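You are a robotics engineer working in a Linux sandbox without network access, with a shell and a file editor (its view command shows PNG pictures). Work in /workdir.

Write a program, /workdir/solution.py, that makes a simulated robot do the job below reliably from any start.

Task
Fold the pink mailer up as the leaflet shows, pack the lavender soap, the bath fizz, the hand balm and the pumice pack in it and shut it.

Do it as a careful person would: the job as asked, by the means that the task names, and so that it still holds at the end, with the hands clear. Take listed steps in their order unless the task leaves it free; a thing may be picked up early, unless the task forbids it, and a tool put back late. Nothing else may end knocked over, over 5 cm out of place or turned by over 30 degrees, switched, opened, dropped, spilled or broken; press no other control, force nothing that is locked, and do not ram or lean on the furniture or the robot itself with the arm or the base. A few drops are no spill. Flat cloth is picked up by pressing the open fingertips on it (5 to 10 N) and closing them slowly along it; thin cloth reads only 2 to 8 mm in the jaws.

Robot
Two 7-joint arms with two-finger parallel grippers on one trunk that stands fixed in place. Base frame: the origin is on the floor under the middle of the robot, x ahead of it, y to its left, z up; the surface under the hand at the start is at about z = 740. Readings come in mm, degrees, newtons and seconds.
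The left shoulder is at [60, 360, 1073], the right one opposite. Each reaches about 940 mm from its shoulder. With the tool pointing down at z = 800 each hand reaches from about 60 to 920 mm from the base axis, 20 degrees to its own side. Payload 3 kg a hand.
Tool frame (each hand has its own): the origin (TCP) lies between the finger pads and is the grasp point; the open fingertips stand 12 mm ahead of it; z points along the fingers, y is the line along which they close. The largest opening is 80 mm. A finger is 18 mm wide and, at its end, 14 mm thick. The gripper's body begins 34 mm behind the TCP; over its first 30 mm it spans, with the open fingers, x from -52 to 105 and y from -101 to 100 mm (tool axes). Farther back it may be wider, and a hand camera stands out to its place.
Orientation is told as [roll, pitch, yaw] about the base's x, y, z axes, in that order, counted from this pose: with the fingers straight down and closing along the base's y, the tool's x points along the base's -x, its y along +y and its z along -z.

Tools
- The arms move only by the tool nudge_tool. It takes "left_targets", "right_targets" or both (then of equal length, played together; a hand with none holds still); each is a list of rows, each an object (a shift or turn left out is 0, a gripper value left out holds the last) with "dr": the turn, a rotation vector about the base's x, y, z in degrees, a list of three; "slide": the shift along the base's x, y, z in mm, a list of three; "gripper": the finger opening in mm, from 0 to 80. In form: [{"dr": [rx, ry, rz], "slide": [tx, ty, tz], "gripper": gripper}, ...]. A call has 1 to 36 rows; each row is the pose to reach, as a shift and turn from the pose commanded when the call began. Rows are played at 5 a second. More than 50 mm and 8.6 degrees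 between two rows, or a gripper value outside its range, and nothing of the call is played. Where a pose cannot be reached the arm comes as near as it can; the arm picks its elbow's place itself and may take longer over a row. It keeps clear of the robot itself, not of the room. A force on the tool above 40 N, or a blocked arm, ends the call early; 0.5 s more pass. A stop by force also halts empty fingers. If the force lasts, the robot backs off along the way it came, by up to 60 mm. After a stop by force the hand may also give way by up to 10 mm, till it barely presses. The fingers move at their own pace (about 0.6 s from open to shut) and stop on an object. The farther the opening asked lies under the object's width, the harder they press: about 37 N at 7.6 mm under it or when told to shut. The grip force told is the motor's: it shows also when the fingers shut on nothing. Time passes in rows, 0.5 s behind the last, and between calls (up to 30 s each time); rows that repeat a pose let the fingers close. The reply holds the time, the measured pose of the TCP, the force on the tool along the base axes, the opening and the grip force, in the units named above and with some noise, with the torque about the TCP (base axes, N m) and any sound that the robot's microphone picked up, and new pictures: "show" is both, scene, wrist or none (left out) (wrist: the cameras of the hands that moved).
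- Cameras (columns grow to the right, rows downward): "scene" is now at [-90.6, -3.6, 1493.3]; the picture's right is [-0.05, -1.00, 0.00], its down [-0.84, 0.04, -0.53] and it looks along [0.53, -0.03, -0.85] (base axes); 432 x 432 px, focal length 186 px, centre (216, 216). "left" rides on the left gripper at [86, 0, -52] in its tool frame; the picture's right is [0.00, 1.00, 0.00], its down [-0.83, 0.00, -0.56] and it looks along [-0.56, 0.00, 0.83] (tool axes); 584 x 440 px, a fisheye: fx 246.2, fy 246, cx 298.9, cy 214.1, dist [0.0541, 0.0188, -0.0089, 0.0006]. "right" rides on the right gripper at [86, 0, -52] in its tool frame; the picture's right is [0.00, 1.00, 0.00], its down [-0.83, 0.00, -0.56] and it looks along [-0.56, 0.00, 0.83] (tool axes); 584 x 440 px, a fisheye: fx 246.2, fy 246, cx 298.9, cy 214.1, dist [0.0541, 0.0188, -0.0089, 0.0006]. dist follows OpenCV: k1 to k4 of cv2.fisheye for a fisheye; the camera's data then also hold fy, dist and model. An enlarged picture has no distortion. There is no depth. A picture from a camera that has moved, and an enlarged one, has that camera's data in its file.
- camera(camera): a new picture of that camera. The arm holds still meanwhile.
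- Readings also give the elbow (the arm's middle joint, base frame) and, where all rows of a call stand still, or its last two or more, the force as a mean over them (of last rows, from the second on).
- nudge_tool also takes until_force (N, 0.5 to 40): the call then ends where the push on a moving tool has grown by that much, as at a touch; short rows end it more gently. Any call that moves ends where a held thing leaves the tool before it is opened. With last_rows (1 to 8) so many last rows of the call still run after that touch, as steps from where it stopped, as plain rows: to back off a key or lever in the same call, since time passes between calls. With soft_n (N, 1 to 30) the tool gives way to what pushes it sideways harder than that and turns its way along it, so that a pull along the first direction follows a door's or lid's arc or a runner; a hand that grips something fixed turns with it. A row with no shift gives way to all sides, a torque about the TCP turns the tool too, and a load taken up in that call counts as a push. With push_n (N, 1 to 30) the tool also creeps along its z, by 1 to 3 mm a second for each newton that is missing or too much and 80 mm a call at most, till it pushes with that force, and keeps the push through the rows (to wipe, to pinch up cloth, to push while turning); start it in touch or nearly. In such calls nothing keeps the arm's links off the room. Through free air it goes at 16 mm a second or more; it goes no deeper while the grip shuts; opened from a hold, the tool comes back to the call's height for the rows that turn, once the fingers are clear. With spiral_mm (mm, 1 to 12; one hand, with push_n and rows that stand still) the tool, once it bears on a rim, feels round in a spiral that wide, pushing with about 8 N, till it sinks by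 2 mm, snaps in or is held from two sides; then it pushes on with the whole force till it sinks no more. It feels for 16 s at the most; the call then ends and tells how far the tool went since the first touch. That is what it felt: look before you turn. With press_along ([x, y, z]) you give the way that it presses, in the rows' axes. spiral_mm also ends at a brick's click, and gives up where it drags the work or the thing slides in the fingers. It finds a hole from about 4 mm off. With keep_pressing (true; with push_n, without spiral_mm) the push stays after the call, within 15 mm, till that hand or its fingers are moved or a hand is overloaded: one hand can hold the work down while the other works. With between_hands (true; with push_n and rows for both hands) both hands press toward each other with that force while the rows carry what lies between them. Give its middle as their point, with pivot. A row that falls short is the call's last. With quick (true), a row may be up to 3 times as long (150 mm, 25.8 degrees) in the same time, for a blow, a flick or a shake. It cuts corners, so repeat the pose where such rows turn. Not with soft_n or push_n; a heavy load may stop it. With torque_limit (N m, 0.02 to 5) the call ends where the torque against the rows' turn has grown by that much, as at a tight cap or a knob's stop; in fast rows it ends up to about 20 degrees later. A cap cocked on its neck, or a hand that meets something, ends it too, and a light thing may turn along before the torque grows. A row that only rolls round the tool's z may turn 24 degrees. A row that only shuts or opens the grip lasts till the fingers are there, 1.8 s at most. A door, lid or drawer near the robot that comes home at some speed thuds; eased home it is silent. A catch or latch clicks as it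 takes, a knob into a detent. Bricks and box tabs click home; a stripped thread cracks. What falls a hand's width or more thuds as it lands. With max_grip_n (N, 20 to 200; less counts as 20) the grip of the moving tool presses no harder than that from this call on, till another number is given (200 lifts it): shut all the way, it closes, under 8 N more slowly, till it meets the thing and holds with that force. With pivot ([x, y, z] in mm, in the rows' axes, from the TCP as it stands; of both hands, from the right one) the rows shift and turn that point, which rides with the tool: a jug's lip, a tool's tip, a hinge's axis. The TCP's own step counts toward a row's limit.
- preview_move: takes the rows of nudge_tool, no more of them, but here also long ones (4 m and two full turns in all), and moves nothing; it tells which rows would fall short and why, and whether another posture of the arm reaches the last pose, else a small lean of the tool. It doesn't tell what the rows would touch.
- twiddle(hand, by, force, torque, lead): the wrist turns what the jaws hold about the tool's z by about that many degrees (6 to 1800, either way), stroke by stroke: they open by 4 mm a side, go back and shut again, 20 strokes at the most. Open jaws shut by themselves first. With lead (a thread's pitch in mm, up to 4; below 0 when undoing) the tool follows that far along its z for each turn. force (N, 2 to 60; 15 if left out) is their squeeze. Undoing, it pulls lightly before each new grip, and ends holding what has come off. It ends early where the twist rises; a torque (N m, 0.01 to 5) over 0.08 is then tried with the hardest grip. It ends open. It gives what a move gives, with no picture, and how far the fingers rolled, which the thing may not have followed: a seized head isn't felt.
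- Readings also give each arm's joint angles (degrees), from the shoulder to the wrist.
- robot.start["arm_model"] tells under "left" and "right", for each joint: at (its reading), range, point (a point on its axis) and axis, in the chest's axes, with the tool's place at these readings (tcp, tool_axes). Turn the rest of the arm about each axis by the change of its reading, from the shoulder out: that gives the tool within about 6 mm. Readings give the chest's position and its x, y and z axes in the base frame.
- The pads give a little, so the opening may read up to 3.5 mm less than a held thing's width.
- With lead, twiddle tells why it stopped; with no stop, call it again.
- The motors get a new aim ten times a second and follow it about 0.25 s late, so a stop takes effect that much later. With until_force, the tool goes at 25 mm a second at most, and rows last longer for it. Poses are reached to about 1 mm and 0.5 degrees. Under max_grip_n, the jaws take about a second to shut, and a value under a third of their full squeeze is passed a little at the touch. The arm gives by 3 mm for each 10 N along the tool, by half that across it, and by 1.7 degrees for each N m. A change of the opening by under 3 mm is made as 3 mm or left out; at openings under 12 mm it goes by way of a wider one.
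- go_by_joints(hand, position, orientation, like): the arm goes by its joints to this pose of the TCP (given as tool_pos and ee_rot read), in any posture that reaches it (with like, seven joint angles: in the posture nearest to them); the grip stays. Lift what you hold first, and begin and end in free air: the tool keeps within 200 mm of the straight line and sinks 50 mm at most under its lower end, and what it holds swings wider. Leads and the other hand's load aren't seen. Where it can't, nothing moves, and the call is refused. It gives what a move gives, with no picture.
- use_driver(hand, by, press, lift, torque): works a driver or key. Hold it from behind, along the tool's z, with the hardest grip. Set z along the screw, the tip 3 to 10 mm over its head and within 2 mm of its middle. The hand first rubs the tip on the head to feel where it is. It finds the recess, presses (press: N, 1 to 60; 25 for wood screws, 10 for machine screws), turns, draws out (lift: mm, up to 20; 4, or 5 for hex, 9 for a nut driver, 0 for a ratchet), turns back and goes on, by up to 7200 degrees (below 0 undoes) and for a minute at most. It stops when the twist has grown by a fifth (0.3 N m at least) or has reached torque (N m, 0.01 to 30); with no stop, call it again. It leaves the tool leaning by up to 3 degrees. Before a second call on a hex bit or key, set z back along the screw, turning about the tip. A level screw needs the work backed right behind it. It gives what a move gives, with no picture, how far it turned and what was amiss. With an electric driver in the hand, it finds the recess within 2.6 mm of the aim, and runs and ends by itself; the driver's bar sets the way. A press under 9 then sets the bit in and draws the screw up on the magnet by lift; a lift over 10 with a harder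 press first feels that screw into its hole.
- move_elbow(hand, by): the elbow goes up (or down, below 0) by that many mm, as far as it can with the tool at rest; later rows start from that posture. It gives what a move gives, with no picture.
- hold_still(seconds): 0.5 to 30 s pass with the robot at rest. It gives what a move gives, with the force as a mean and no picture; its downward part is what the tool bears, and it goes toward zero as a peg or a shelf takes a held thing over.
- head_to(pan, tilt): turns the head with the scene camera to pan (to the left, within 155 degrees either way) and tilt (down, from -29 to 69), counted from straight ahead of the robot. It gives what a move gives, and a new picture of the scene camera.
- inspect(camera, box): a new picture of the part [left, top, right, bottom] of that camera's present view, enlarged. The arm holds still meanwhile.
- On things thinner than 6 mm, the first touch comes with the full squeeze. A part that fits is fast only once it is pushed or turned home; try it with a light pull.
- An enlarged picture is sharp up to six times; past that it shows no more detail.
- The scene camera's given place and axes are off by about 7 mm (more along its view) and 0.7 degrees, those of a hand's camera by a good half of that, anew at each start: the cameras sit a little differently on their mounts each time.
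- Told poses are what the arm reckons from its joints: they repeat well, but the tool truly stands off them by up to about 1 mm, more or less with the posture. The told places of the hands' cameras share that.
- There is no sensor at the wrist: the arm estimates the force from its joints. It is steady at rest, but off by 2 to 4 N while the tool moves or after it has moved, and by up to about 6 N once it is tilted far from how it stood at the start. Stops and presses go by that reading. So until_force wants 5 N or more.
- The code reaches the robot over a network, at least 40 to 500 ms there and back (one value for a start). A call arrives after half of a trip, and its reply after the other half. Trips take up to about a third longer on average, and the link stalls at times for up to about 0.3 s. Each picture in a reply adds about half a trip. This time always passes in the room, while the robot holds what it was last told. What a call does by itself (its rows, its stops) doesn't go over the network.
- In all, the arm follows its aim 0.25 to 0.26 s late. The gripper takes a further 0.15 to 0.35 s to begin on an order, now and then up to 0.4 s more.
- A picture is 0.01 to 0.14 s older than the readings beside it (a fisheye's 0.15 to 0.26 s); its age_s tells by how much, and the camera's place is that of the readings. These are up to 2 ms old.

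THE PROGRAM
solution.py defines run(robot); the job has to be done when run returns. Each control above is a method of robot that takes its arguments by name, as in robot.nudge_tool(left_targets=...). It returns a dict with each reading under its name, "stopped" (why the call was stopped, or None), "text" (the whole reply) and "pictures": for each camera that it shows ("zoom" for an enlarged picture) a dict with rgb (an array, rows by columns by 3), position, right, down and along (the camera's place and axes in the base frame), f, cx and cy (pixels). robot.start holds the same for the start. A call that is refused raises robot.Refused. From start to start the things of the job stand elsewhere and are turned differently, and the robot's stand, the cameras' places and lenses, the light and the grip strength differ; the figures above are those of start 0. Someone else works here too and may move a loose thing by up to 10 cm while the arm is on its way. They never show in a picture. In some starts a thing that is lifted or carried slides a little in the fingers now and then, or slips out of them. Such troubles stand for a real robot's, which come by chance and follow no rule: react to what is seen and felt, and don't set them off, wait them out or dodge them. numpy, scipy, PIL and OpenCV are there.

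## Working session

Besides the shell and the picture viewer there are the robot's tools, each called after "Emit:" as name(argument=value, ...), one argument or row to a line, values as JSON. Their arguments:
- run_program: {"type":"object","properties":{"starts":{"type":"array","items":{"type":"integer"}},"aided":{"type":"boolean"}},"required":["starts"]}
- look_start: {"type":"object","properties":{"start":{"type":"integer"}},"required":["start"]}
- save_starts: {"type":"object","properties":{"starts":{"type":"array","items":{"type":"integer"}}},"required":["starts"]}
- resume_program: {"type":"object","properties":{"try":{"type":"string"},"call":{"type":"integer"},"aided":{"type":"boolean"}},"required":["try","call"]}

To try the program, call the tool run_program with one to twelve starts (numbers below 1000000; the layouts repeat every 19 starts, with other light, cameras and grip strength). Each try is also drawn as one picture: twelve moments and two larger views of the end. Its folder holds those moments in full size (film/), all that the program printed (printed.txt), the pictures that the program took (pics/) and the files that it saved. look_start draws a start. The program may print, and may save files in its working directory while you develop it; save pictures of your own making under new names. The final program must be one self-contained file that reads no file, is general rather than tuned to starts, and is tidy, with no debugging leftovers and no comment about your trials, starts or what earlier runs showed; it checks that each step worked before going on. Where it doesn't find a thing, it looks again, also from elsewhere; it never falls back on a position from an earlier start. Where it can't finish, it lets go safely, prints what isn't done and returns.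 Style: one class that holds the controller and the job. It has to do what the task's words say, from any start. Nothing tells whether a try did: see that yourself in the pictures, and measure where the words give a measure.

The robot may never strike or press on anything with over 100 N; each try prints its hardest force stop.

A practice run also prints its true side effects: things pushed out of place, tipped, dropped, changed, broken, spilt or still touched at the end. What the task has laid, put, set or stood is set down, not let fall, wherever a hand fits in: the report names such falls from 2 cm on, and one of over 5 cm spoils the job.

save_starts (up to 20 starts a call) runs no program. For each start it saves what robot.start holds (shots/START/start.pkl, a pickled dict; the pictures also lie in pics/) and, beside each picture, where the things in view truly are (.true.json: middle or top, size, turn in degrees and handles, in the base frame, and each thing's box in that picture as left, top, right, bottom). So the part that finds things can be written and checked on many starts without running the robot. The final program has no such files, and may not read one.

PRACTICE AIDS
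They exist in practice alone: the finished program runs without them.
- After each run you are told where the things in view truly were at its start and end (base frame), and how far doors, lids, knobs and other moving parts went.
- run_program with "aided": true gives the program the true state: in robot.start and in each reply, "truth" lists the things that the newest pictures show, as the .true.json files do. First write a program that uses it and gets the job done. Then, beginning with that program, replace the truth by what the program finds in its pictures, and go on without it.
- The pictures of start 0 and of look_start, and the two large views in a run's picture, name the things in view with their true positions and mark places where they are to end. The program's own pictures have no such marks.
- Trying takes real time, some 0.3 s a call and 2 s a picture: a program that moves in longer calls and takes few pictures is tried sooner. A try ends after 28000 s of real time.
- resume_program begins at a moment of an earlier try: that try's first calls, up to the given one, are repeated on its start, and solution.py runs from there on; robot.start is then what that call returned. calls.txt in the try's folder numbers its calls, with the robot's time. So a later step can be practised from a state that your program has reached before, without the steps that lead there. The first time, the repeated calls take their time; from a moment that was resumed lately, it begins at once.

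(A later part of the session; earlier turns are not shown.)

```bash
cd /workdir && cat src/d_job.py
```

```text
    # The gifts

    def best_grip(self, name, quarters=range(4)):
        """Of the ways to take a gift, the clearest of the leaflet and the other gifts: merit, yaw, width."""
        x, y, yaw = self.gifts[name]
        side, grips = 1 if y > 0 else -1, []
        for quarter in quarters:
            angle, width = wrap(yaw + 90 * quarter + 50 * side) - 50 * side, GIFTS[name][1 - quarter % 2]
            M = on_table(x, y, angle)
            body = moved(M, [(-115, 0, 0), (55, 0, 0), *itertools.product((-28, 28), (-103, 103), (0,))])
            fingers = moved(M, list(itertools.product((-9, 9), (-width / 2 - 26, width / 2 + 26), (0,))))
            gaps = [(np.abs(moved(np.linalg.inv(on_table(*place)), fingers)[:, :2]) - np.divide(GIFTS[other][:2], 2))
                    .max(1).min() for other, place in self.gifts.items() if other != name]
            if -170 < angle * side < 72:
                clearance = min(self.room(body).min(), 15) + 3 * min([3, *gaps])
                strain = abs(angle + 20 * side) / 40 + max(300 - elbow_room(x, y, angle)[1], 0)
                grips.append((clearance - strain - 14 * (quarter % 2), angle, width))
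        return max(grips)

    def pick(self, name, quarters, offset=0):
        """Lifts a gift a little, held this far from its middle toward the camera; returns hand, yaw and width."""
        hand = 'left' if self.gifts[name][1] > 0 else 'right'
        _, yaw, width = self.best_grip(name, quarters)
        x, y, lie = self.gifts.pop(name)
        lean, _ = elbow_room(x, y, yaw)
        above = upright(min(x, 600), y, 130, yaw, lean)
        self.play({hand: [(above, min(width + 20, 80)), upright(x, y, 90, yaw, lean)]})
        found = self.spot([self.snap(hand)], name)
        need(found is not None and np.linalg.norm(found[:2] - (x, y)) < 25, f'the {name} is no longer there')
        twist = wrap(2 * (found[2] - lie)) / 2
        need(abs(twist) < 15, f'the {name} has been turned')
        yaw += twist
        taking = upright(*found[:2] - offset * np.array([cos(yaw), sin(yaw)]), 7 + abs(lean) / 15, yaw, lean)
        self.play({hand: [frame(25 * UP) @ taking]})
        need(not self.play({hand: [taking]}, step=5, until_force=10), 'the fingers met something')
        need(abs(self.grip(hand, 0, force=20) - width) < 5, f'the {name} is not between the fingers')
        self.picked_at[hand] = taking
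        self.rise(hand, 28)
        return hand, yaw, width

    def release(self, hand, by):
        del self.picked_at[hand]
        self.grip(hand, min(self.reply[hand + '_width'] + by, 80))

    def set_aside(self, name):
        """Moves a gift well to the side, where it lies lengthwise and within easy reach."""
        hand, yaw, width = self.pick(name, range(4))
        spots = [(x, 470 * SIDE[hand]) for x in (520, 615, 425, 710) if x > self.edge + 60]
        others = [gift[:2] for gift in self.gifts.values()]
        x, y = max(spots, key=lambda spot: min([92, *(np.linalg.norm(other - spot) for other in others)]))
        start, spin = self.picked_at[hand], (0 if width == GIFTS[name][1] else -90 * SIDE[hand]) - yaw
        a, b, _ = moved(start, (0, 0, 12))

        def carried(x, y, lift, spin):
            return frame((x - a, y - b, lift)) @ about((a, b, 0), UP, spin) @ start

        self.play({hand: [carried(min(a, x + 50), (b + y) / 2, 28, spin / 2),
                          *(carried(x, y, lift, spin) for lift in (28, 8, 0))]})
        self.release(hand, 18)
        self.rise(hand, 83)
        self.gifts[name] = np.array([x, y, 0.])

    def clear_table(self):
        """Gets the gifts out of the way of the card and the hands."""
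        self.find_gifts(*GIFTS)
        waiting = [name for name, (x, y, _) in self.gifts.items()
                   if x < 410 or abs(y) < 400 or abs(y - self.place[1]) < 320]
        while waiting:
            name = max(waiting, key=lambda name: min(self.best_grip(name)[0], 18))
            waiting.remove(name)
            self.set_aside(name)
        self.home()
        self.look(learn=True)

    def packed(self, name):
        """Whether the last look saw this gift inside the box."""
        inside = plane(np.arange(-85, 86, 3), np.arange(-45, 46, 3), GIFT_HEIGHT * (1 + SLOTS[name][1]))
        inside = moved(on_table(*self.place), inside)
        area = max(sample(self.coloured(view, name), project(view, inside)).sum() * 9 for view in self.views)
        return area > .25 * GIFTS[name][0] * GIFTS[name][1]

    def pack(self, name):
        if name not in self.gifts:
            if self.packed(name):
                return
            self.find_gifts(name)
        if elbow_room(*self.gifts[name])[0]:
            self.set_aside(name)
        hand, *_ = self.pick(name, (0, 2), offset=9)
        self.mirror(SIDE[hand])
        x, height = SLOTS[name][0] * self.sign, (16, 29)[SLOTS[name][1]]
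        way = (-250, -25, 35), (-150, -22, 36), (-140, -20, 78), (x, -14, 78), (x, -5, height + 14)
        self.move(hand, *map(pointing, way))
        self.move(hand, pointing((x, -4, height)), step=5, until_force=8)
        self.release(hand, 7)
        self.move(hand, *map(pointing, [(x, -6, height + 15), (x, -20, 85), (-200, -25, 110)]))
        self.home(hand)
        self.look()
        need(self.packed(name), f'the {name} is not in the box')

    # The flat card

    def take_stock(self):
        self.home()
        self.scene = self.view('scene', self.robot.head_to(pan=0, tilt=52)['pictures']['scene'])
        self.survey()
        self.look(learn=True)
        self.stand(LOOKOUTS[1])
        self.glance(learn=True)
        self.home()

    def route(self):
        """The mirror sign and the places by which the card gets before the robot, its lid to one side."""
        rim = np.array([(sign * x, y, 0) for sign in (1, -1) for x, y in (
            (224, 9), (221, 47), (160, 150), (143, 92), (137, 188), (84, 245), (66, 263), (20, 263),
            (143, -92), (118, -106), (50, -109))])
        best = -np.inf
        for sign, nearer, dx, dy, early in itertools.product(
                (1, -1), (0, 20, 40, 55), (0, -30, -60, -90, 30), (0, -60, 60), (0, -.3, .3, -.5)):
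            spin = wrap(90 - 90 * sign - self.place[2])
            if abs(spin) > 125:
                continue
            goal = np.array([max(self.edge + 135, 455) - nearer, -70 * sign, self.place[2] + spin])
            middle = (self.place + goal) / 2 + (dx, dy, early * spin)
            path = np.r_[np.linspace(self.place, middle, 7), np.linspace(middle, goal, 7)[1:]]
            x, y, yaw = path[1:].T[..., None]
            xs, ys = x + cos(yaw) * rim[:, 0] - sin(yaw) * rim[:, 1], y + sin(yaw) * rim[:, 0] + cos(yaw) * rim[:, 1]
            clear = np.minimum(np.minimum(self.room(np.stack([xs, ys], -1)), xs - 160).min(1), 30)
            support = min((x - 45 * sin(yaw) - self.edge).min(), 80)
            detour = abs(dx) + abs(dy) + 100 * abs(early) + nearer
            merit = clear.min() + clear.mean() + .5 * support - .15 * abs(spin) - .03 * detour
            if merit > best:
                best, chosen = merit, (sign, path)
        return chosen

    def lay_out(self):
        """Slides the card round with a fingertip in each of the notches beside the lid."""
        sign, path = self.route()
        way = 1 if sin(path[[0, -1], 2].mean()) > 0 else -1
        floor = dict.fromkeys(SIDE, 0)

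        def notches(*stations):
            paths = {hand: [] for hand in SIDE}
            for hand, (place, height, gap) in itertools.product(SIDE, stations):
                M, end = on_table(*place), way * SIDE[hand]
                normals = np.array([[.502 * end, .865], [.839 * end, -.544]])
                tip = np.linalg.solve(normals, np.add((151.2, 30.3), gap) + np.abs(normals @ M[:2, :2].T) @ (9, 14))
                paths[hand].append((upright(*moved(M, (*tip, 0))[:2], floor[hand] + height), 0))
            return paths

        self.play(notches((path[0], 100, 8)))
        self.glance(learn=True)
        path += np.linspace(self.place - path[0], 0, len(path))
        self.play(notches((path[0], 30, 8), (path[0], 7, 8)))
        floor = {hand: self.feel_table(hand) for hand in SIDE}
        self.play(notches((path[0], 1.3, 8), (path[0], 1.3, 1.5)), step=3)
        self.play(notches(*((place, 1.3, 1.5) for place in path[1:])), step=11)
        self.play(notches((path[-1], 1.5, 5), (path[-1], 20, 8), (path[-1], 60, 8)))
        self.place = path[-1]
        self.home()
        self.look(learn=True)
        self.mirror(sign)
        need((np.abs(self.place - path[-1]) < (25, 30, 8)).all(), 'the card did not follow the fingers')

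    # The walls

    @staticmethod
    def pressing(y, z, yaw=6):
        """The wide open hand bearing on the card from the lid's side."""
        return about((-10, y, 0), UP, yaw) @ leaning(-10, y, z, 26, -1, (0, 0, 12))

    @staticmethod
    def behind_front(angle, radius=47):
        """The fingers behind the front wall; as it goes over, the wrist leans away from the other one."""
        y, z = -51.6 - radius * cos(angle) - HALF * sin(angle), HALF + radius * sin(angle) - HALF * cos(angle)
        return about((48, y, z), Y_AXIS, np.interp(angle, (50, 95), (0, 16))) @ leaning(34, y, z, 38)

    def hold_down(self):
        need(self.touch(self.holder), 'the card was not felt')
        self.rise(self.holder, -7)

    def prise_base(self):
        """Tips the base up by the card's front edge, with a fingertip that starts on the table."""
        def flank(y, z, tilt):
            return pointing((-28, y, z), (0, sin(tilt), -cos(tilt)), -X_AXIS, (0, 14, 12))

        def edge(angle, out=0):
            radius = np.interp(angle, (0, 25, 58), (156, 153, 143)) + out
            height = radius * sin(angle)
            return flank(51.6 - radius * cos(angle), floor + height, min(1.8 * height, 20 + .45 * height, 52))

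        hand = self.worker
        self.move(hand, flank(-140, 90, 3), flank(-118, 8, 0))
        floor = self.feel_table(hand) - .1
        self.hold_down()
        self.move(hand, flank(-114, floor + 1, 0), flank(-113, floor, 0), edge(0), edge(0), step=4)
        self.move(hand, *map(edge, np.r_[0:5.1:.5, 6:28.1:1.5, 31:59:3]), step=8)
        self.move(hand, *(edge(angle, .4 * (58 - angle)) for angle in range(53, 22, -5)), flank(-150, 70, 30))
        self.slip(5)

    def get_under_front(self):
        """Creases the back hinge by tipping the base up, and lays it down again with a finger under the front wall."""
        def beneath(angle):
            return leaning(34, 51.6 - 134 * cos(angle), 134 * sin(angle), min(55, 25 + .9 * angle))

        holder, worker = self.holder, self.worker
        self.move(worker, (leaning(-28, -130, 170, 10), 0))
        self.by_joints(holder, self.placed(self.pressing(100, 185)), ELBOW_OUT)
        self.glance(learn=not self.folds)
        front, back = self.folds.get('front', 0), self.folds.get('back', 0)
        self.expect('base', 0)
        self.expect('front', 45, 50)
        self.expect('back', 50, 45)
        self.other_shapes = [{'base': (angle, 4), 'back': (angle, 4)} for angle in range(8, 41, 5)]
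        self.move(holder, (self.pressing(66, 160), 80), self.pressing(70, 14))
        if back < 12 and front < 20:
            self.prise_base()
        else:
            self.hold_down()
        self.move(worker, leaning(34, -150, 70, 20), leaning(34, -130, 27, 35), leaning(34, -82, 27, 35))
        if front < 50:
            self.move(worker, *map(beneath, [*range(15, 56, 5), *range(50, 19, -5)]))
        self.move(holder, self.pressing(70, 14), self.pressing(70, 50), self.pressing(2, 60, 0), step=10)
        self.slip(3)
        self.together({holder: [self.pressing(3, 20, 0), self.pressing(4, 1.7, 0)],
                       worker: [self.behind_front(50, 44), self.behind_front(45, 44)]}, step=4, retries=0)
        self.slip(-2)

    def crease(self, hand, wall, force):
        """Feels for a wall that is folded far over, and presses it down, so that it will spring back to upright."""
        self.rise(hand, 22 - self.tip_height(hand), step=2, until_force=14)
        need(self.tip_height(hand) > 24.5, f'the {wall} wall is not under the fingers')
        for _ in range(2):
            self.rise(hand, -np.clip((force - self.reply[hand + '_wrist_force'][2]) / 1.7, 0, 10), step=3)

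    def pin_front(self):
        """Folds the front wall far over, and pins the card to the table by it."""
        self.move(self.worker, *map(self.behind_front, [*range(45, 136, 10), 139]), step=5, retries=0)
        self.crease(self.worker, 'front', 31)
        self.move(self.holder, self.pressing(14, 20, 0), self.pressing(60, 100))
        self.elbow_up(self.holder)
        self.slip(2)

    def raise_back(self):
        """Lifts the lid from beneath, and folds the back wall far over.

        The hand lies low until its body has passed the tuck's edge, which would buckle the lid.
        """
        def finger(y, z, tilt):
            return leaning(32, y, z, tilt, -1)

        def behind(angle):
            radius, tilt = np.interp(angle, (85, 131), (49, 53)), np.interp(angle, (85, 131), (38, 36))
            y, z = 51.6 + radius * cos(angle) + HALF * sin(angle), HALF + radius * sin(angle) - HALF * cos(angle)
            return finger(y, z, tilt)

        hand = self.holder
        self.move(hand, finger(200, 130, 26), (finger(300, 138, 28), 0), finger(295, 44, 28), finger(243, 39, 30))
        self.move(hand, finger(222, 96, 50), finger(190, 142, 56), finger(156, 170, 60), finger(120, 185, 62),
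                  finger(88, 192, 64), step=15)
        self.move(hand, finger(80, 140, 64), finger(73, 94, 62), finger(77, 58, 42), behind(85), step=15)
        self.move(hand, *map(behind, (92, 100, 108, 116, 122, 127, 131)))
        self.crease(hand, 'back', 24)
        self.wait(5)
        self.move(hand, *map(behind, range(130, 69, -10)), finger(130, 70, 45), finger(220, 120, 30))

    def raise_walls(self):
        if self.folds.get('back', 0) < 50:
            self.get_under_front()
            self.pin_front()
            self.raise_back()
            self.expect('lid', -5, 15)
            self.move(self.worker, *map(self.behind_front, range(140, 69, -10)), leaning(20, -110, 100, 20))
            self.slip(15)
            self.home()
            self.look()
        need(self.folds['front'] > 70 and self.folds['back'] > 50, 'the walls do not stand')

    def take_front(self):
        if self.held != 'front wall':
            angle = min(self.folds['front'], 87)
            self.move(self.holder, (frame(-25 * Y_AXIS) @ on_front(250, angle, -110), 34),
                      frame(-15 * Y_AXIS) @ on_front(125, angle), on_front(70, angle), on_front(27, angle))
            self.pinch(self.holder, 'front wall')

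    def free_front(self):
        self.grip(self.holder, 36)
        self.held = None
        self.move(self.holder, on_front(115))

    def turn_round(self):
        """Carries the mailer by its front wall to the middle of the table, its lid away from the robot."""
< truncated lines 294-296 >
...orker])
        self.take_front()
        stations = [(self.place, 47), (self.place + .7 * spin * UP, 47), (goal, 47), (goal, 34), (goal, 26)]
        self.play({self.holder: [on_table(*place) @ self.mirrored(on_front(height)) for place, height in stations]})
        self.place = goal
        self.expect('front', 88, 6)
        self.expect('back', self.folds['back'], 10)
        self.home(self.worker)
        self.glance()
        need((np.abs(self.place - goal) < (15, 15, 8)).all(), 'the mailer did not come along')

    # The sides

    def check_ear(self, name):
        self.glance()
        need(self.folds[name] > 60 or self.seen(name) < .4, f'the {name[:-1]} has sprung back')
        self.expect(name, 85, 6)

    def steady_front(self):
        if not self.held:
            self.take_front()
            self.glance()

    def push_ear(self, sweep):
        self.move(self.worker, *sweep, step=12)
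        lag, _ = difference(self.pose(self.worker), self.aim[self.worker])
        need(np.linalg.norm(lag) < 6, 'the ear is jammed')

    def fold_front_ear(self):
        hand = self.worker
        self.steady_front()
        self.expect('front ear' + self.end, 60, 50)
        self.move(hand, (one_finger(131, -80, 150), 80), one_finger(131, -80, 22))
        self.push_ear(ear_sweep(-1, 22, 0, [*((angle, 36) for angle in range(0, 106, 15)),
                                            (120, 30), (135, 26), (150, 28), (160, 35), (166, 43)]))
        self.move(hand, *ear_sweep(-1, 22, 0, [(angle, 38) for angle in range(155, 70, -20)]),
                  one_finger(135, -25, 22), one_finger(150, -25, 100), step=25)
        self.check_ear('front ear' + self.end)

    def fold_back_ear(self):
        """Hooks the ear out from under the wing with the hand lying low, then folds it far over."""
        def low(x, y, z, gap):
            return pointing((x, y - gap / 2, z), (-cos(30), 0, -sin(30)), UP), gap

        def sweep(*stations):
            return [frame(.6 * slack * Y_AXIS) @ pose for pose in ear_sweep(1, 26, 20, stations)]

        hand = self.worker
        self.steady_front()
        slack = np.clip(90 - self.folds['back'], 0, 25)
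        self.expect('back', self.folds['back'], 8)
        self.expect('back ear' + self.end, 60, 50)
        self.move(hand, *(low(x, 62 + .8 * slack, z, 80) for x, z in ((200, 70), (190, 26), (130, 26))))
        self.move(hand, low(128, 42, 26, 80), low(120, 25, 26, 60), low(106, 19, 26, 44), low(92, 18, 26, 40), step=12)
        self.move(hand, low(135, 18, 26, 40), low(190, 18, 70, 40), one_finger(150, 10, 120, 10))
        self.move(hand, (one_finger(150, 18, 90, 20), 80), one_finger(150, 22 + 1.3 * slack, 26, 20))
        self.push_ear(sweep((55, 34), (75, 33), (90, 32), (105, 31), (120, 31), (135, 32), (150, 34)))
        self.wait(3)
        self.move(hand, *sweep(*((angle, 33) for angle in (130, 110, 90, 72))),
                  one_finger(135, 18, 26, 20), one_finger(150, 10, 100, 20), step=25)
        self.check_ear('back ear' + self.end)

    def take_lid(self):
        back, lid = self.folds['back'], self.folds['lid']
        self.move(self.holder, (on_front(190, x=-150), 56), *(on_lid(back, lid, out) for out in (70, 15, 0)))
        self.pinch(self.holder, 'lid')

    def steady_lid(self):
        """Holds the lid, and the back wall with it, upright."""
        if self.held == 'front wall':
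            self.free_front()
            self.glance()
        if not self.held:
            self.take_lid()
            self.move(self.holder, on_lid(90, 5), on_lid(90, 5), on_lid(90, 5, down=3), on_lid(90, -4, down=3), step=15)
            self.expect('back', 90, 6)
            self.expect('lid', -3, 6)
            self.glance()

    def free_lid(self):
        self.move(self.holder, on_lid(90, -1))
        self.grip(self.holder, 56)
        self.held = None
        self.move(self.holder, on_lid(90, -1, 70))
        self.elbow_up(self.holder)
        self.move(self.holder, on_front(195, x=-190))

    def lift_side(self, pivot, tip):
        """Tips the mailer about its far end, so that a finger gets under the side flap, and raises that."""
        holder, worker, held = self.holder, self.worker, self.local(self.aim[self.holder])

        def tipped(angle):
            return frame(.4 * angle * UP) @ about((-pivot, 0, 0), Y_AXIS, -angle) @ held

        self.together({holder: [tipped(tip)] * 2, worker: [at_side(250, 120, 45), at_side(240, 54, 45)]})
        self.move(worker, at_side(196, 54, 45))
        self.together({holder: [tipped(10), tipped(5), held],
                       worker: [at_side(196, 57, 45), at_side(190, 62, 45), at_side(178, 66, 42)]}, step=15)
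        self.move(worker, at_side(149, 88, 25), at_side(116, 97, 8), at_side(100, 96, 0, 26), at_side(82, 92, 0, 50),
                  step=14)
        self.move(worker, at_side(55, 76, 0, 50), at_side(55, 46, 0, 50, 0), step=14)

    def raise_side(self, pivot, tip):
        """Gets the side's outer wall upright, with the inner one rolled over it and both between the fingers."""
        end = self.end
        curled = self.folds.get('top' + end, 0) + self.folds.get('inner' + end, 0) > 70
        self.other_shapes = [{'outer' + end: (outer, 25), 'top' + end: (top, 6), 'inner' + end: (inner, 25),
                              'front': (84, 6), 'back': (82, 10), 'lid': (-2, 8)}
                             for outer, top, inner in ((50, 50, 65), (45, 20, 25), (20, 0, 0))]
        for name in ('front ear', 'back ear', 'outer', 'top', 'inner'):
            self.expect(name + end, 90)
        if not curled:
            return self.lift_side(pivot, tip)
        hand = self.worker
        self.move(hand, at_side(130, 160, 25, 80, 0), at_side(88, 130, 25, 80, 0), at_side(88, 76, 25, 80, 0))
        self.move(hand, at_side(68, 70, 25, 66, 0), at_side(58, 62, 25, 52, 0), at_side(55, 46, 0, 50, 0), step=8)

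    def latch_side(self):
        """Rolls the inner wall down, pinches it to the outer one and presses till its tab clicks home.

        A tight pinch guides the tab well but hinders the press, so several are tried.
        """
        def astride(x, z, gap=0):
            return pointing((x, -10, z)), gap

        hand, self.clicks, seated = self.worker, 0, 15.1
        self.move(hand, at_side(62, 31, 0, 40, 0), at_side(74, 22, 0, 27, 0), step=7)
        self.move(hand, astride(93, 15, 26), astride(93, 15.5, 10), astride(94, 16.5), *[astride(95, 17.5)] * 2,
                  step=3, max_grip_n=200)
        need(self.reply[hand + '_width'] > 5, 'the side is not between the fingers')
        for gap, depth in ((0, 7), (0, 5), (9.7, 6), (0, 6), (10.5, 6), (0, 5)):
            if gap:
                self.move(hand, *[astride(95, 17.5, 14)] * 2, *[astride(95, 17.5, gap)] * 3)
            self.move(hand, astride(95, 17.5, gap), *[astride(95, depth, gap)] * 3, step=2.5, max_grip_n=20)
            self.move(hand, *[astride(95, depth, 16)] * 3)
            self.move(hand, *[astride(95, 9, 16)] * 2, step=2.5)
            if self.clicks and self.tip_height(hand) < seated:
                break
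            seated += .6 * bool(self.clicks)
            self.move(hand, astride(95, 17, 16), astride(95, 17), *[astride(95, 18)] * 3, step=4, max_grip_n=200)
        self.move(hand, astride(95, 17, 30), astride(95, 25, 30), astride(95, 75, 30), pointing((100, -25, 110)))

    def check_side(self):
        """A side that isn't latched springs open."""
        self.expect('front', 88.5)
        self.expect('back', 90)
        self.expect('lid', -2, 8)
        self.home()
        self.look()
        need(self.latched(), 'the side has sprung open')

    def latched(self):
        return self.folds.get('outer' + self.end, 0) > 78

    def first_side(self):
        if not self.latched():
            self.steady_lid()
            self.raise_side(143, 15)
            self.move(self.holder, on_lid(90, 4), on_lid(90, 4, down=2))
            self.latch_side()
            self.free_lid()
            self.check_side()
        self.mirror(-self.sign)

    def second_side(self):
        if not self.latched():
            self.take_front()
            self.raise_side(100, 17)
            self.latch_side()
            self.free_front()
            self.check_side()

    # The lid

    def squeeze_wing(self, opening):
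        """Sweeps a wing round with the rear finger, and squeezes it against the lid."""
        hand, squeezing = self.worker, about((86.9, 51.6, 0), UP, 4) @ on_wing(58, 51.6)
        self.expect('wing' + self.end, 65, 60)
        self.move(hand, (on_wing(200, 107.6, 150), 44), on_wing(150, 107.6), on_wing(115, 107.6))
        self.move(hand, on_wing(115, 59.6), on_wing(104, 49.6), on_wing(88, 48.6), on_wing(58, 48.6), step=14)
        self.move(hand, (on_wing(58, 48.6), 24), (squeezing, opening), squeezing, squeezing)

    def free_wing(self):
        self.move(self.worker, (on_wing(58, 48.6), 44), *(on_wing(x, 46.6) for x in (60, 80, 104)),
                  on_wing(150, 46.6, 130), on_wing(190, 46.6, 190))

    def bend_tuck(self):
        def finger(x, y, z):
            return pointing((x, y, z), (sin(20), 0, -cos(20)), -X_AXIS)

        def behind(angle):
            y, z = 51.6 - 47 * sin(angle) + HALF * cos(angle), 160.5 + 47 * cos(angle) + HALF * sin(angle)
            return finger(25, y + 14 * np.clip(5 * cos(angle), -1, 1), z)

        hand = self.holder
        self.move(hand, (finger(-150, 50, 250), 0), finger(25, 86, 245), finger(25, 80, 207))
        self.move(hand, *map(behind, [*range(0, 106, 15), 112]), step=15)
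        self.move(hand, *map(behind, (95, 75, 55)), finger(10, 25, 240), finger(-120, 25, 250))

    def fold_flaps(self):
        """Creases the wings and the tuck; the first wing, kept in the grip, steadies the lid meanwhile."""
        self.mirror(1)
        self.expect('tuck', 55)
        self.take_lid()
        self.move(self.holder, on_lid(90, 0))
        self.squeeze_wing(0)
        self.free_lid()
        self.mirror(-1)
        self.squeeze_wing(8)
        self.wait(2)
        self.free_wing()
        self.mirror(1)
        self.bend_tuck()
        self.free_wing()
        self.home()
        self.look()
        need(min(self.folds['wing+'], self.folds['wing-']) > 80, 'a wing has sprung back')
        for angle in range(0, 31, 3):
            need(np.count_nonzero(self.sharpness('tuck', angle) > .35) < 45, 'the tuck has sprung back')

    def tuck_in(self):
        """Leads the lid down with one finger and curls the tuck in with the other; the second hand backs the box."""
        def curling(lid, tuck, tilt, gap, radius=30, lift=0):
            slope = lid + tuck
            y = 51.6 - 99.7 * sin(lid) - radius * sin(slope) + HALF * cos(slope)
            z = 59.2 + 99.7 * cos(lid) + radius * cos(slope) + HALF * sin(slope) + lift
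            z += 14 * cos(slope) / sin(slope) if slope < 90 + tilt else 0
            return pointing((-30, y, z), (0, sin(tilt), -cos(tilt)), -X_AXIS, (0, -gap / 2, 12)), gap

        def backing(y, z=48, x=10, tilt=38):
            return leaning(x, y, z, tilt, -1, (-9, 0, 12)), 80

        hand, backer = self.holder, self.worker
        self.expect('wing+', 100)
        self.expect('wing-', 100)
        self.expect('lid', 45, 50)
        self.expect('tuck', 65, 30)
        self.together({hand: [curling(-3, 54, 0, 60, 20, 50), curling(-3, 54, 0, 60, 20, 10)],
                       backer: [backing(70, 200, 260, 10), backing(75, 110, 230)]})
        self.move(hand, curling(-3, 54, 0, 60, 20), curling(5, 66, 0, 60, 24), curling(13, 76, 0, 60, 28), step=8)
        self.move(hand, curling(22, 85, 0, 56), curling(30, 92, 0, 50), step=8)
        self.move(hand, curling(38, 96, 8, 42), step=8)
        self.move(backer, backing(75, 52, 150), backing(70, 50), backing(58), backing(51), step=25)
        self.move(hand, curling(45, 104, 10, 40), curling(51, 115, 12, 38, 32), step=5)
        self.move(hand, curling(58, 115, 19, 38, 32), curling(62, 113, 23, 38, 32), step=5)
        self.move(hand, curling(68, 107, 29, 40, 29), step=5)
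        self.move(backer, backing(70, 50), backing(85, 70, 200), step=25)

    def shut(self):
        def on_top(lid, tilt, down=0):
            y, z = 51.6 - 76 * sin(lid) + HALF * cos(lid), 59.2 + 76 * cos(lid) + HALF * sin(lid) - down
            return pointing((-30, y, z), (0, sin(tilt), -cos(tilt)), -X_AXIS, (0, 29, 12)), 58

        self.mirror(1)
        hand = self.holder
        if self.folds['lid'] < 58:
            need(self.folds['lid'] < 20, 'the tuck is outside the box')
            self.tuck_in()
        else:
            self.move(hand, on_top(68, 28, -80))
        self.move(hand, on_top(68, 28), on_top(68, 28), on_top(74, 20), on_top(81, 10), on_top(87, 0),
                  step=6, until_force=25)
        self.move(hand, on_top(90, 0, 8), step=2, until_force=20)
        self.wait(3)
        pressed_to = self.tip_height(hand)
        self.rise(hand, 60, step=10)
        self.home()
        self.expect('lid', 70, 25)
        self.expect('tuck', 88)
        self.look()
        need(pressed_to < 60.5 and self.folds['lid'] > 78, 'the lid is not down')

    # The whole job

    def insist(self, what, step, tries=5):
        """Tries a step a few times. Each step starts and ends with the mailer freshly seen."""
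        for attempt in range(tries):
            try:
                if attempt and self.place.any():
                    self.look()
                step()
                return True
            except (RuntimeError, self.robot.Refused) as trouble:
                print(f'Could not {what}: {trouble}')
                self.let_go()
        return False

    def steps_of_job(self):
        return [('find the mailer', self.take_stock),
                ('put the gifts aside', self.clear_table, 14),
                ('lay the card out', self.lay_out),
                ('raise the front and back walls', self.raise_walls, 8),
                ('turn the mailer round', self.turn_round),
                ('fold in the first front ear', self.fold_front_ear),
                ('fold in the first back ear', self.fold_back_ear),
                ('fold up the first side', self.first_side),
                ('fold in the second front ear', self.fold_front_ear),
                ('fold in the second back ear', self.fold_back_ear),
                ('fold up the second side', self.second_side),
                *((f'pack the {name}', partial(self.pack, name), 10) for name in GIFTS),
                ('crease the wings and the tuck', self.fold_flaps),
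                ('shut the lid', self.shut)]

    def run(self):
        steps = self.steps_of_job()
        while steps and self.insist(*steps[0]):
            del steps[0]
        left = '; '.join(step[0] for step in steps)
        print(f'Not done: {left}' if left else 'The mailer is folded, packed and shut.')


def run(robot):
    MailerPacker(robot).run()
```

```bash
cd /workdir && cat src/b_move.py
```

```text
class MailerPacker:
    def __init__(self, robot):
        self.robot, self.reply, self.clicks, self.held = robot, robot.start, 0, None
        self.aim = {hand: self.pose(hand) for hand in SIDE}
        self.mounts = {camera: np.zeros(7) for camera in MOUNT_DOUBT}
        self.trust = np.diag(1 / np.ravel(list(MOUNT_DOUBT.values())) ** 2)
        self.beige, self.gifts, self.picked_at = {}, {}, {}
        self.place, self.folds, self.doubt, self.other_shapes = np.zeros(3), {}, {}, []
        self.mirror(1)

    # Moving

    def pose(self, hand):
        rotation = Rotation.from_euler('xyz', self.reply[hand + '_ee_rot'], degrees=True)
        return frame(self.reply[hand + '_tool_pos'], rotation.as_matrix() @ DOWN)

    def play(self, paths, step=45, retries=2, **options):
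        """Moves hands through their poses together; a pose may be paired with a finger opening.

        Returns whether a touch that was asked for ended the move. The move goes on after a passing
        jolt, and after a fold has given way between fingers that carry nothing. Any other stop is an error.
        """
        rows = {hand: [(self.aim[hand], None)] for hand in paths}
        for stations in zip(*paths.values()):
            goals = {hand: goal if isinstance(goal, tuple) else (goal, rows[hand][-1][1])
                     for hand, goal in zip(paths, stations)}
            count = max(rows_needed(rows[hand][-1][0], goal, hand, step) for hand, (goal, _) in goals.items())
            for hand, (goal, opening) in goals.items():
                rows[hand] += [(pose, opening) for pose in blend(rows[hand][-1][0], goal, hand, count)]
        idle = {hand: [aim] for hand, aim in self.aim.items() if hand not in paths}
        for first in range(1, max(map(len, rows.values())), 36):
            stop = self.send({hand: rows[hand][first:first + 36] for hand in rows}, options)
            if stop:
                jolt = 'passed its limit' in stop and 'other arm' not in stop
                if 'as was asked' in stop or jolt and 'until_force' in options:
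                    return True
                where = re.search(r'row (\d+) \((\w+) hand', stop)
                need(where and retries, stop)
                laden = where[2] in self.picked_at or self.held and where[2] == self.holder
                need(jolt or 'left the tool' in stop and not laden, stop)
                rest = {hand: rows[hand][min(first + int(where[1]), len(rows[hand])) - 1:] for hand in rows}
                if idle:
                    self.play(idle, step=2, retries=0)
                return self.play(rest, step, retries - 1, **options)
        return False

    def send(self, rows, options):
        """Plays one call's rows, and returns why it was stopped, if it was."""
        targets = {hand + '_targets': [] for hand in rows}
        for hand in rows:
            for pose, opening in rows[hand]:
                slide, dr = np.round(difference(self.aim[hand], pose), 3).tolist()
                targets[hand + '_targets'].append(
                    dict(slide=slide, dr=dr, **({} if opening is None else {'gripper': float(opening)})))
        self.reply = self.robot.nudge_tool(**targets, **options)
        text = self.reply['text']
        self.clicks += text.count('click')
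        stops = [line for line in text.splitlines() if 'commanded pose' in line]
        if stops or self.reply['stopped']:
            self.aim = {hand: self.pose(hand) for hand in SIDE}
            return ' '.join(stops) or self.reply['stopped']
        short = [hand for hand in rows if hand + ' hand out of reach' in text]
        self.aim.update({hand: self.pose(hand) if hand in short else rows[hand][-1][0] for hand in rows})
        for hand in short:
            miss = np.linalg.norm(difference(self.aim[hand], rows[hand][-1][0]), axis=1)
            need(miss.max() < 8, f'the {hand} hand could not reach its pose')
        return None

    def mirror(self, sign):
        """Sets which hand holds the mailer from its -X end, and which one works on its +X end."""
        self.sign, self.end = sign, '+' if sign > 0 else '-'
        self.holder, self.worker = list(SIDE)[::sign]

    def mirrored(self, pose):
        return pose if self.sign > 0 else MIRROR_X @ pose @ MIRROR_Y

    def local(self, pose):
        return self.mirrored(np.linalg.inv(on_table(*self.place)) @ pose)

    def placed(self, pose):
        if isinstance(pose, tuple):
            return self.placed(pose[0]), pose[1]
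        return on_table(*self.place) @ self.mirrored(pose)

    def together(self, paths, **options):
        """As play, for poses in the mailer's frame."""
        return self.play({hand: [self.placed(pose) for pose in path] for hand, path in paths.items()}, **options)

    def slip(self, by):
        """Notes that the mailer has been pushed this far toward its lid."""
        self.place = self.place + by * np.array([-sin(self.place[2]), cos(self.place[2]), 0])

    def move(self, hand, *poses, **options):
        return self.together({hand: poses}, **options)

    def rise(self, hand, by, **options):
        return self.play({hand: [frame(by * UP) @ self.aim[hand]]}, **options)

    def grip(self, hand, opening, force=200):
        self.play({hand: [(self.aim[hand], opening)]}, max_grip_n=force)
        return self.reply[hand + '_width']

    def pinch(self, hand, what):
        need(1 < self.grip(hand, 0) < 7, f'the {what} is not between the fingers')
        self.held = what

    def tip_height(self, hand):
        return moved(self.pose(hand), (0, 0, 12))[2] - TABLE

    def touch(self, hand):
        """Lowers the hand till it touches something near the table, and returns whether it did."""
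        for _ in range(3):
            touched = self.rise(hand, -6 - self.tip_height(hand), step=1.5, until_force=6)
            if self.tip_height(hand) < 9:
                break
        return touched

    def feel_table(self, hand):
        """Returns the height at which the fingertips meet the table, and leaves them just over it."""
        floor = min(self.tip_height(hand), 1.8) if self.touch(hand) else .8
        self.rise(hand, floor + 1.5 - self.tip_height(hand))
        return floor

    def wait(self, seconds):
        self.reply = self.robot.hold_still(seconds=seconds)

    def swivel(self, hand):
        return abs(self.reply[hand + '_joint angles'][2])

    def elbow_up(self, hand):
        """Brings a swung-out elbow back on top, so that it doesn't flip backward when the arm draws in."""
        if self.swivel(hand) > 20:
            self.reply = self.robot.move_elbow(hand=hand, by=200)

    def stand(self, lookout, hands=SIDE):
        x, y, height, inward = lookout
        self.play({hand: [upright(x, y * SIDE[hand], height, -inward * SIDE[hand])] for hand in hands})

    def by_joints(self, hand, pose, posture):
        """Goes to a pose in a chosen posture, which rows alone would leave to chance."""
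        angles = Rotation.from_matrix(pose[:3, :3] @ DOWN).as_euler('xyz', degrees=True)
        self.reply = self.robot.go_by_joints(hand=hand, position=pose[:3, 3].tolist(), orientation=angles.tolist(),
                                             like=posture)
        self.aim[hand] = self.pose(hand) if self.reply['stopped'] else pose
        need(not self.reply['stopped'], self.reply['stopped'])

    def home(self, *hands):
        """Brings the hands home. An arm whose elbow has swung out goes by its joints, once it is clear."""
        x, y, height, _ = LOOKOUTS[0]
        goals = {hand: upright(x, y * SIDE[hand], height) for hand in hands or SIDE}
        try:
            self.play({hand: [blend(self.aim[hand], goal, hand, 3)[0] if self.swivel(hand) > 45 else goal]
                       for hand, goal in goals.items()})
        except RuntimeError as trouble:
            need('could not reach' in str(trouble), trouble)
        for hand, goal in goals.items():
            if self.swivel(hand) > 30 or not np.allclose(self.aim[hand], goal):
                self.by_joints(hand, goal, HOME_POSTURE)

    def let_go(self):
        """Puts back a gift that is still held, draws the opened hands back, and takes them up and home."""
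        self.held = None
        for hand in (self.worker, self.holder):
            for _ in range(2):
                try:
                    place = self.picked_at.pop(hand, None)
                    if place is not None and self.reply[hand + '_width'] > 20:
                        self.rise(hand, 80 - self.tip_height(hand))
                        self.play({hand: [frame(lift * UP) @ place for lift in (73, 13, 0)]})
                    if self.tip_height(hand) < 230:
                        self.grip(hand, min(self.reply[hand + '_width'] + 16, 80))
                        self.play({hand: [self.aim[hand] @ frame((0, 0, -55))]}, step=15)
                        self.play({hand: [frame((0, 25 * SIDE[hand], 240 - self.tip_height(hand))) @ self.aim[hand]]})
                    self.home(hand)
                    break
                except (RuntimeError, self.robot.Refused):
                    continue
```

```bash
cd /workdir && cat src/c_see.py; sed -n 288,300p src/d_job.py
```

```text
    # Seeing

    def view(self, camera, picture):
        """A picture with its colours taken against the table's, and a map of how pink each pixel is."""
        view = dict(picture, camera=camera, error=self.mounts[camera],
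                    axes=np.array([picture[k] for k in ('right', 'down', 'along')]))
        view['colour'] = chroma(cv2.GaussianBlur(picture['rgb'], (0, 0), .6))
        if camera not in self.beige:
            table = sample(view['colour'], project(view, plane(np.arange(430, 650, 4), np.arange(-520, 520, 4))), 9)
            table = table[table[..., 2] < 9]
            table = table[table[:, 1] < np.percentile(table[:, 1], 20) + .06]
            self.beige[camera] = np.median(table, 0)
        view['colour'] -= self.beige[camera]
        red, blue = view['colour'][..., 0], view['colour'][..., 1]
        view['pink'] = np.clip(red / .17, 0, 1) * np.clip((blue + .12) / .08, 0, 1) * np.clip((.5 - blue) / .1, 0, 1)
        return view

    def snap(self, camera):
        return self.view(camera, self.robot.camera(camera=camera)['pictures'][camera])

    def zoom(self, points, margin=9):
        """The scene camera's enlarged view of these points."""
        pixels, size = project(self.scene, points), len(self.scene['rgb'])
        half = min(np.ptp(pixels, axis=0).max() / 2 + margin, size / 2)
        centre = np.clip((pixels.min(0) + pixels.max(0)) / 2, half, size - half)
        box = [int(v) for v in (*(centre - half), *(centre + half))]
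        return self.view('scene', self.robot.inspect(camera='scene', box=box)['pictures']['zoom'])

    def edges(self, view, frames, which=slice(None)):
        """The card's edges that this view should show as a step from pink to something else."""
        eye, M = eye_of(view), frames[EDGE_PANEL[which]]
        points = np.einsum('nij,nj->ni', M[:, :3, :3], EDGE_POINT[which]) + M[:, :3, 3]
        way, face = np.einsum('nij,nj->ni', M[:, :3, :3], EDGE_WAY[which]), M[:, :3, 2]
        out, sight = np.cross(way, face), unit(eye - points)
        facing, edge_on = (face * sight).sum(1), (out * sight).sum(1)
        points = points + HALF * np.sign(facing)[:, None] * face
        across = unit(np.cross(way, sight)) * np.sign(facing)[:, None]
        hidden, beyond = first_hit(frames, eye, np.r_[points, points + 5 * across]).reshape(2, -1)
        cut_face = EDGE_CUT[which] & (edge_on > .3) & (beyond > -3)
        points += HALF * (~EDGE_CUT[which])[:, None] * out
        pixels = project(view, points)
        slope = np.stack([project(view, points + axis) - pixels for axis in np.eye(3)], -1)
        along = unit(np.einsum('nij,nj->ni', slope, way))
        normal = along[:, ::-1] * [1, -1]
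        size = (np.einsum('nij,nj->ni', slope, across) * normal).sum(1)
        normal *= np.sign(size)[:, None]
        pixels += view['error'][6] * normal
        centre = (view['cx'], view['cy'])
        framed = (pixels > 4).all(1) & (pixels < np.array(view['pink'].shape[::-1]) - 5).all(1)
        if view['camera'] != 'scene':
            framed &= (np.linalg.norm(pixels - centre, axis=1) < 285) & (pixels[:, 1] < 370)
        keep = framed & (hidden > -2) & (np.abs(facing) > .2) & (cut_face | np.isinf(beyond))
        return dict(panel=EDGE_PANEL[which][keep], points=points[keep], pixels=pixels[keep], along=along[keep],
                    normal=normal[keep], size=np.abs(size[keep]), rate=np.einsum('ni,nij->nj', normal, slope)[keep])

    def steps(self, view, edges, reach):
        """How sharply the pink ends at each whole pixel within reach across each edge."""
        offsets = (np.arange(-reach - 2, reach + 3)[:, None, None] * edges['normal'][:, None, None]
                   + np.array([-2, 0, 2])[:, None] * edges['along'][:, None, None])
        if not len(offsets):
            return np.zeros((0, 2 * reach + 1))
        pink = sample(view['pink'], edges['pixels'][:, None, None] + offsets, np.nan).mean(2)
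        return np.nan_to_num(np.clip(pink[:, 1:-3] - pink[:, 3:-1] + .3 * (pink[:, :-4] - pink[:, 4:]), 0, None))

    def place_rates(self, edges):
        """Pixels that each edge moves across itself for a unit of the mailer's x, y and yaw."""
        arm = edges['points'][:, :2] - self.place[:2]
        rate = edges['rate']
        return np.c_[rate[:, :2], np.radians(rate[:, 1] * arm[:, 0] - rate[:, 0] * arm[:, 1])]

    def hunt(self, view):
        """Finds the mailer anywhere on the table by its pink outline in the scene camera."""
        xs, ys, eye = np.arange(60, 1000, 4.), np.arange(-640, 640, 4.), eye_of(view)
        pink = np.nan_to_num(sample(view['pink'], project(view, plane(xs, ys)), np.nan), nan=.4) - .4
        best = -np.inf
        for yaw in range(-180, 180, 4):
            shadow = np.zeros((241, 241), np.uint8)
            for M, (_, outline, _) in zip(unfold((*self.place[:2], yaw), self.folds), PANELS.values()):
                corners = moved(M, outline) - eye
                corners = eye[:2] + corners[:, :2] * (TABLE - eye[2]) / corners[:, 2:] - self.place[:2]
                cv2.fillConvexPoly(shadow, np.round(corners[:, ::-1] / 4 + 120).astype(np.int32), 1)
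            score = cv2.filter2D(pink, -1, shadow.astype(np.float32), borderType=cv2.BORDER_CONSTANT)
            if score.max() > best:
                row, column = np.unravel_index(score.argmax(), score.shape)
                best, found = score.max(), np.array([xs[row], ys[column], yaw])
        self.place = found

    def slide(self, reach):
        """Shifts and turns the mailer's place, within reach, to where its surer edges fit best."""
        frames = unfold(self.place, self.folds)
        unsure = [k for name, doubt in self.doubt.items() if doubt > 8 for k in carried_by(name)]
        span = np.linspace(-1, 1, 15)
        grid = np.stack(np.meshgrid(span, span, span / 3), -1).reshape(-1, 3) * reach
        score = -.01 * np.linalg.norm(grid * [1, 1, 3], axis=1)
        for view in self.views:
            edges = self.edges(view, frames, ~np.isin(EDGE_PANEL, unsure))
            pixels = int(3 * reach) + 4
            steps = maximum_filter1d(np.minimum(self.steps(view, edges, pixels), .8), int(reach / 8) * 2 + 3)
            steps = cv2.blur(steps, (3, 1)) if len(steps) else steps
            index = np.round(self.place_rates(edges) @ grid.T + pixels).astype(int)
            score += np.take_along_axis(steps, np.clip(index, 0, 2 * pixels), 1).sum(0)
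        self.place = self.place + grid[score.argmax()]

    def sharpness(self, name, angle):
        """How sharply the last pictures show each edge that a hinge carries, were it at this angle."""
        frames, which = unfold(self.place, {**self.folds, name: angle}), np.isin(EDGE_PANEL, carried_by(name))
        return np.concatenate([self.steps(view, self.edges(view, frames, which), 2).max(1) for view in self.views])

    def swing(self, name, doubt):
        """Turns one hinge, within the doubt, to where the edges that it carries fit best."""
        angles = self.folds.get(name, 0) + np.linspace(-doubt, doubt, int(doubt / 2) * 2 + 1)
        self.folds[name] = max(angles, key=lambda angle: (np.minimum(self.sharpness(name, angle), .8) - .15).sum())

    def refine(self, learn):
        """Least squares on the place, the doubtful hinges and, with learn, the cameras' mounts."""
        names, count = list(self.doubt), 3 + len(self.doubt)
        prior = np.zeros((count + 21, count + 21))
        prior[:count, :count] = np.diag(1 / np.r_[30, 30, 10, list(self.doubt.values())] ** 2)
        prior[count:, count:] = self.trust if learn else np.eye(21) * 1e8
        change = np.zeros(count + 21)
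        for reach in (12, 12, 8, 5, 3, 3, 3) if learn else (5, 4, 3, 3):
            frames, normal, pull, hits = unfold(self.place, self.folds), prior.copy(), -prior @ change, []
            for view in self.views:
                edges = self.edges(view, frames)
                steps, offsets = self.steps(view, edges, reach + 1), np.arange(-reach, reach + 1)
                peak = (steps[:, 1:-1] * np.exp(-.5 * (offsets / reach) ** 2)).argmax(1)
                before, top, after = (steps[np.arange(len(peak)), peak + k] for k in range(3))
                bend = np.maximum(4 * top - 2 * (before + after), 1e-3)
                gap = offsets[peak] + np.clip((after - before) / bend, -.5, .5)
                rates = np.zeros((len(gap), count + 21))
                rates[:, :3] = self.place_rates(edges)
                for k, name in enumerate(names):
                    a, b = moved(frames[NAMES.index(name)], PANELS[name][1][:2])
                    speed = np.radians(np.cross(unit(b - a), edges['points'] - a))
                    rates[:, 3 + k] = (speed * edges['rate']).sum(1) * np.isin(edges['panel'], carried_by(name))
                first, ray = count + 7 * list(self.mounts).index(view['camera']), edges['points'] - eye_of(view)
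                rates[:, first:first + 3] = -edges['rate'] @ view['axes'].T
                rates[:, first + 3:first + 6] = np.cross(ray, edges['rate']) @ view['axes'].T / 1000
                rates[:, first + 6] = 1
                spread = np.hypot(.6, .7 * edges['size'])
                weight = (top > .35) / (1 + (gap / (spread * max(reach / 3, 1))) ** 2) ** 2 / spread ** 2
                mount = rates[:, first:first + 7] * WOBBLE[view['camera']]
                weighted, wobble = np.c_[rates, gap] * weight[:, None], mount * weight[:, None]
                weighted -= wobble @ np.linalg.solve(np.eye(7) + mount.T @ wobble, mount.T @ weighted)
                normal += rates.T @ weighted[:, :-1]
                pull += rates.T @ weighted[:, -1]
                hits.append(np.c_[edges['panel'], (top > .35) & (np.abs(gap) < 1.7 * spread)])
            step = np.linalg.solve(normal, pull)
            change += step
            self.place = self.place + step[:3]
            self.folds.update({name: self.folds.get(name, 0) + step[3 + k] for k, name in enumerate(names)})
            for error, delta in zip(self.mounts.values(), step[count:].reshape(3, 7)):
                error += delta
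        if learn:
            self.trust = np.linalg.inv(np.linalg.inv(normal)[count:, count:])
        self.hits = np.concatenate(hits)

    def belief(self):
        return self.place, dict(self.folds), dict(self.doubt), self.trust, np.array(list(self.mounts.values()))

    def adopt(self, place, folds, doubt, trust, errors):
        self.place, self.folds, self.doubt, self.trust = place, dict(folds), dict(doubt), trust
        for error, value in zip(self.mounts.values(), errors):
            error[:] = value

    def fit(self, reach, least, learn):
        """Fits the card to fresh pictures, in the shape expected or in one that a mishap may have left.

        If too few of its edges show, all stays as it was.
        """
        corners = [moved(M, outline) for M, (_, outline, _) in zip(unfold(self.place, self.folds), PANELS.values())]
        self.views = [self.zoom(np.concatenate(corners))] + [self.snap(hand) for hand in SIDE]
        before, fits = self.belief(), []
        for shape in [{}] + self.other_shapes:
            for name, angle_and_doubt in shape.items():
                self.expect(name, *angle_and_doubt)
            self.slide(reach)
            for name, doubt in self.doubt.items():
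                if doubt > 4:
                    self.swing(name, doubt)
            self.refine(learn)
            fits.append((self.seen(), self.hits, self.belief()))
            self.adopt(*before)
            if fits[0][0] > .66:
                break
        share, self.hits, found = max(fits, key=lambda fit: fit[0])
        if share > least:
            self.adopt(*found)
            self.doubt, self.other_shapes = {name: min(doubt, 6) for name, doubt in self.doubt.items()}, []
        return share > least

    def seen(self, *names):
        """The share of these panels' expected edges (of all, with no name) that the last fit found."""
        hits = self.hits[np.isin(self.hits[:, 0], [NAMES.index(name) for name in names or NAMES]), 1]
        return hits.sum() / (len(hits) + 4)

    def expect(self, name, angle, doubt=0):
        """Notes where a hinge should now stand, and by how much the next look may correct that."""
        self.folds[name] = angle
        doubts = {**self.doubt, name: doubt}
        self.doubt = {name: doubts[name] for name in NAMES if doubts.get(name)}

    def look(self, learn=False):
        """With the hands at home: finds the mailer near where it was, else anywhere, else from elsewhere."""
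        least = .55 if learn else .48
        if self.place.any() and self.fit(28, least, learn):
            return
        for lookout in LOOKOUTS:
            self.stand(lookout)
            self.hunt(self.snap('scene'))
            if self.fit(20, least, learn):
                return self.home()
        raise RuntimeError('the mailer is not to be seen')

    def glance(self, learn=False):
        """With the hands at work, and hiding part of it: corrects the mailer's place a little."""
        need(self.fit(14, .5 if learn else .25, learn), 'the mailer is not where it should be')

    def coloured(self, view, name):
        """Which pixels have this gift's colour."""
        _, _, hue, strength = GIFTS[name]
        along, across = np.moveaxis(view['colour'][..., :2] @ turn(UP, hue)[:2, :2], -1, 0)
        mask = ((along > strength) & (np.abs(across) < .4 * along)).astype(np.uint8)
        mask = cv2.morphologyEx(mask, cv2.MORPH_CLOSE, np.ones((3, 3)))
        return cv2.morphologyEx(mask, cv2.MORPH_OPEN, np.ones((2, 2)))

    def spot(self, views, name):
        """A gift's x, y and yaw on the table, from the view in which it best has its size; else None."""
        length, width = GIFTS[name][:2]
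        found = []
        for view in views:
            mask, eye = self.coloured(view, name), eye_of(view)
            for blob in sorted(cv2.findContours(mask, cv2.RETR_EXTERNAL, cv2.CHAIN_APPROX_NONE)[0], key=len)[-4:]:
                pixels = blob[:, 0].astype(float)
                rays = rays_of(view, pixels)
                whole = (pixels > 1).all() and (pixels < np.array(mask.shape[::-1]) - 2).all()
                if not whole or len(blob) < 20 or rays[:, 2].max() > -.15:
                    continue
                foot, top = (cv2.convexHull((eye + rays * (z - eye[2]) / rays[:, 2:])[:, :2].astype(np.float32))
                             for z in (TABLE, TABLE + GIFT_HEIGHT))
                area, both = cv2.intersectConvexConvex(foot, top)
                if area > .5 * length * width:
                    (x, y), (a, b), yaw = cv2.minAreaRect(both)
                    found.append((max(abs(max(a, b) - length), abs(min(a, b) - width)), x, y, yaw + 90 * (a < b)))
        return np.array(min(found)[1:]) if found and min(found)[0] < 12 else None

    def find_gifts(self, *names):
        for lookout in LOOKOUTS:
            self.stand(lookout)
            views = [self.zoom(plane((380, 800), (40 * side, 540 * side)).reshape(-1, 3)) for side in SIDE.values()]
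            views += [self.snap(hand) for hand in SIDE]
            for name in set(names) - set(self.gifts):
                found = self.spot(views, name)
                if found is not None:
                    self.gifts[name] = found
            if set(names) <= set(self.gifts):
                return self.home() if lookout != LOOKOUTS[0] else None
        raise RuntimeError(' and '.join(sorted(set(names) - set(self.gifts))) + ' not found')

    def survey(self):
        """Finds the table's near edge and the line on which the leaflet stands."""
        xs, ys = np.arange(150, 1050, 4.), np.arange(-600, 600, 4.)
        red, blue, light = np.moveaxis(sample(self.scene['colour'], project(self.scene, plane(xs, ys)), 9), -1, 0)
        table = (np.hypot(red, blue) < .09) & (light > -.45)
        white = (red < .06) & (blue > .07) & (blue < .35) & (light > -.25)
        self.edge = xs[np.argmax(np.convolve(table[:, 50:-50].mean(1) > .3, np.ones(8), 'valid') == 8)]
        likely, best = np.outer((xs > self.edge + 330) & (xs < self.edge + 680), np.abs(ys) < 250), -np.inf
        for angle in range(-30, 31, 2):
            M = cv2.getRotationMatrix2D((150, 160), angle, 1)
            paper, wood, there = (cv2.blur(cv2.warpAffine(mask.astype(np.float32), M, mask.shape[::-1]), size)
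                                  for mask, size in ((white, (101, 5)), (table, (101, 5)), (likely, (1, 1))))
            score = paper[5:] * (wood[:-5] + .5 - paper[:-5]) * there[5:]
            if score.max() > best:
                best, (row, column) = score.max(), np.unravel_index(score.argmax(), score.shape)
                ends = cv2.invertAffineTransform(M) @ [[column - 54, column + 54], [row + 2.5] * 2, [1, 1]]
                self.leaflet = np.c_[xs[0] + 4 * ends[1], ys[0] + 4 * ends[0]]

    def room(self, points):
        """How far these points stay clear of the leaflet."""
        a, b = self.leaflet
        way, offset = unit(b - a), np.asarray(points)[..., :2] - a
        ahead, along = offset @ (-way[1], way[0]), offset @ way
        aside = np.maximum(-along, along - np.linalg.norm(b - a))
        return np.where((ahead > 0) & (aside > 0), np.hypot(ahead, aside), np.maximum(ahead, aside))
        self.grip(self.holder, 36)
        self.held = None
        self.move(self.holder, on_front(115))

    def turn_round(self):
        """Carries the mailer by its front wall to the middle of the table, its lid away from the robot."""
        behind, spin = self.room([(680, y) for y in (-110, 0, 110)]).min(), wrap(-90 - self.place[2])
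        goal = np.array([min(max(470, self.edge + 90), 470 + behind), 0, self.place[2] + spin])
        self.stand(LOOKOUTS[2], [self.worker])
        self.take_front()
        stations = [(self.place, 47), (self.place + .7 * spin * UP, 47), (goal, 47), (goal, 34), (goal, 26)]
        self.play({self.holder: [on_table(*place) @ self.mirrored(on_front(height)) for place, height in stations]})
        self.place = goal
```

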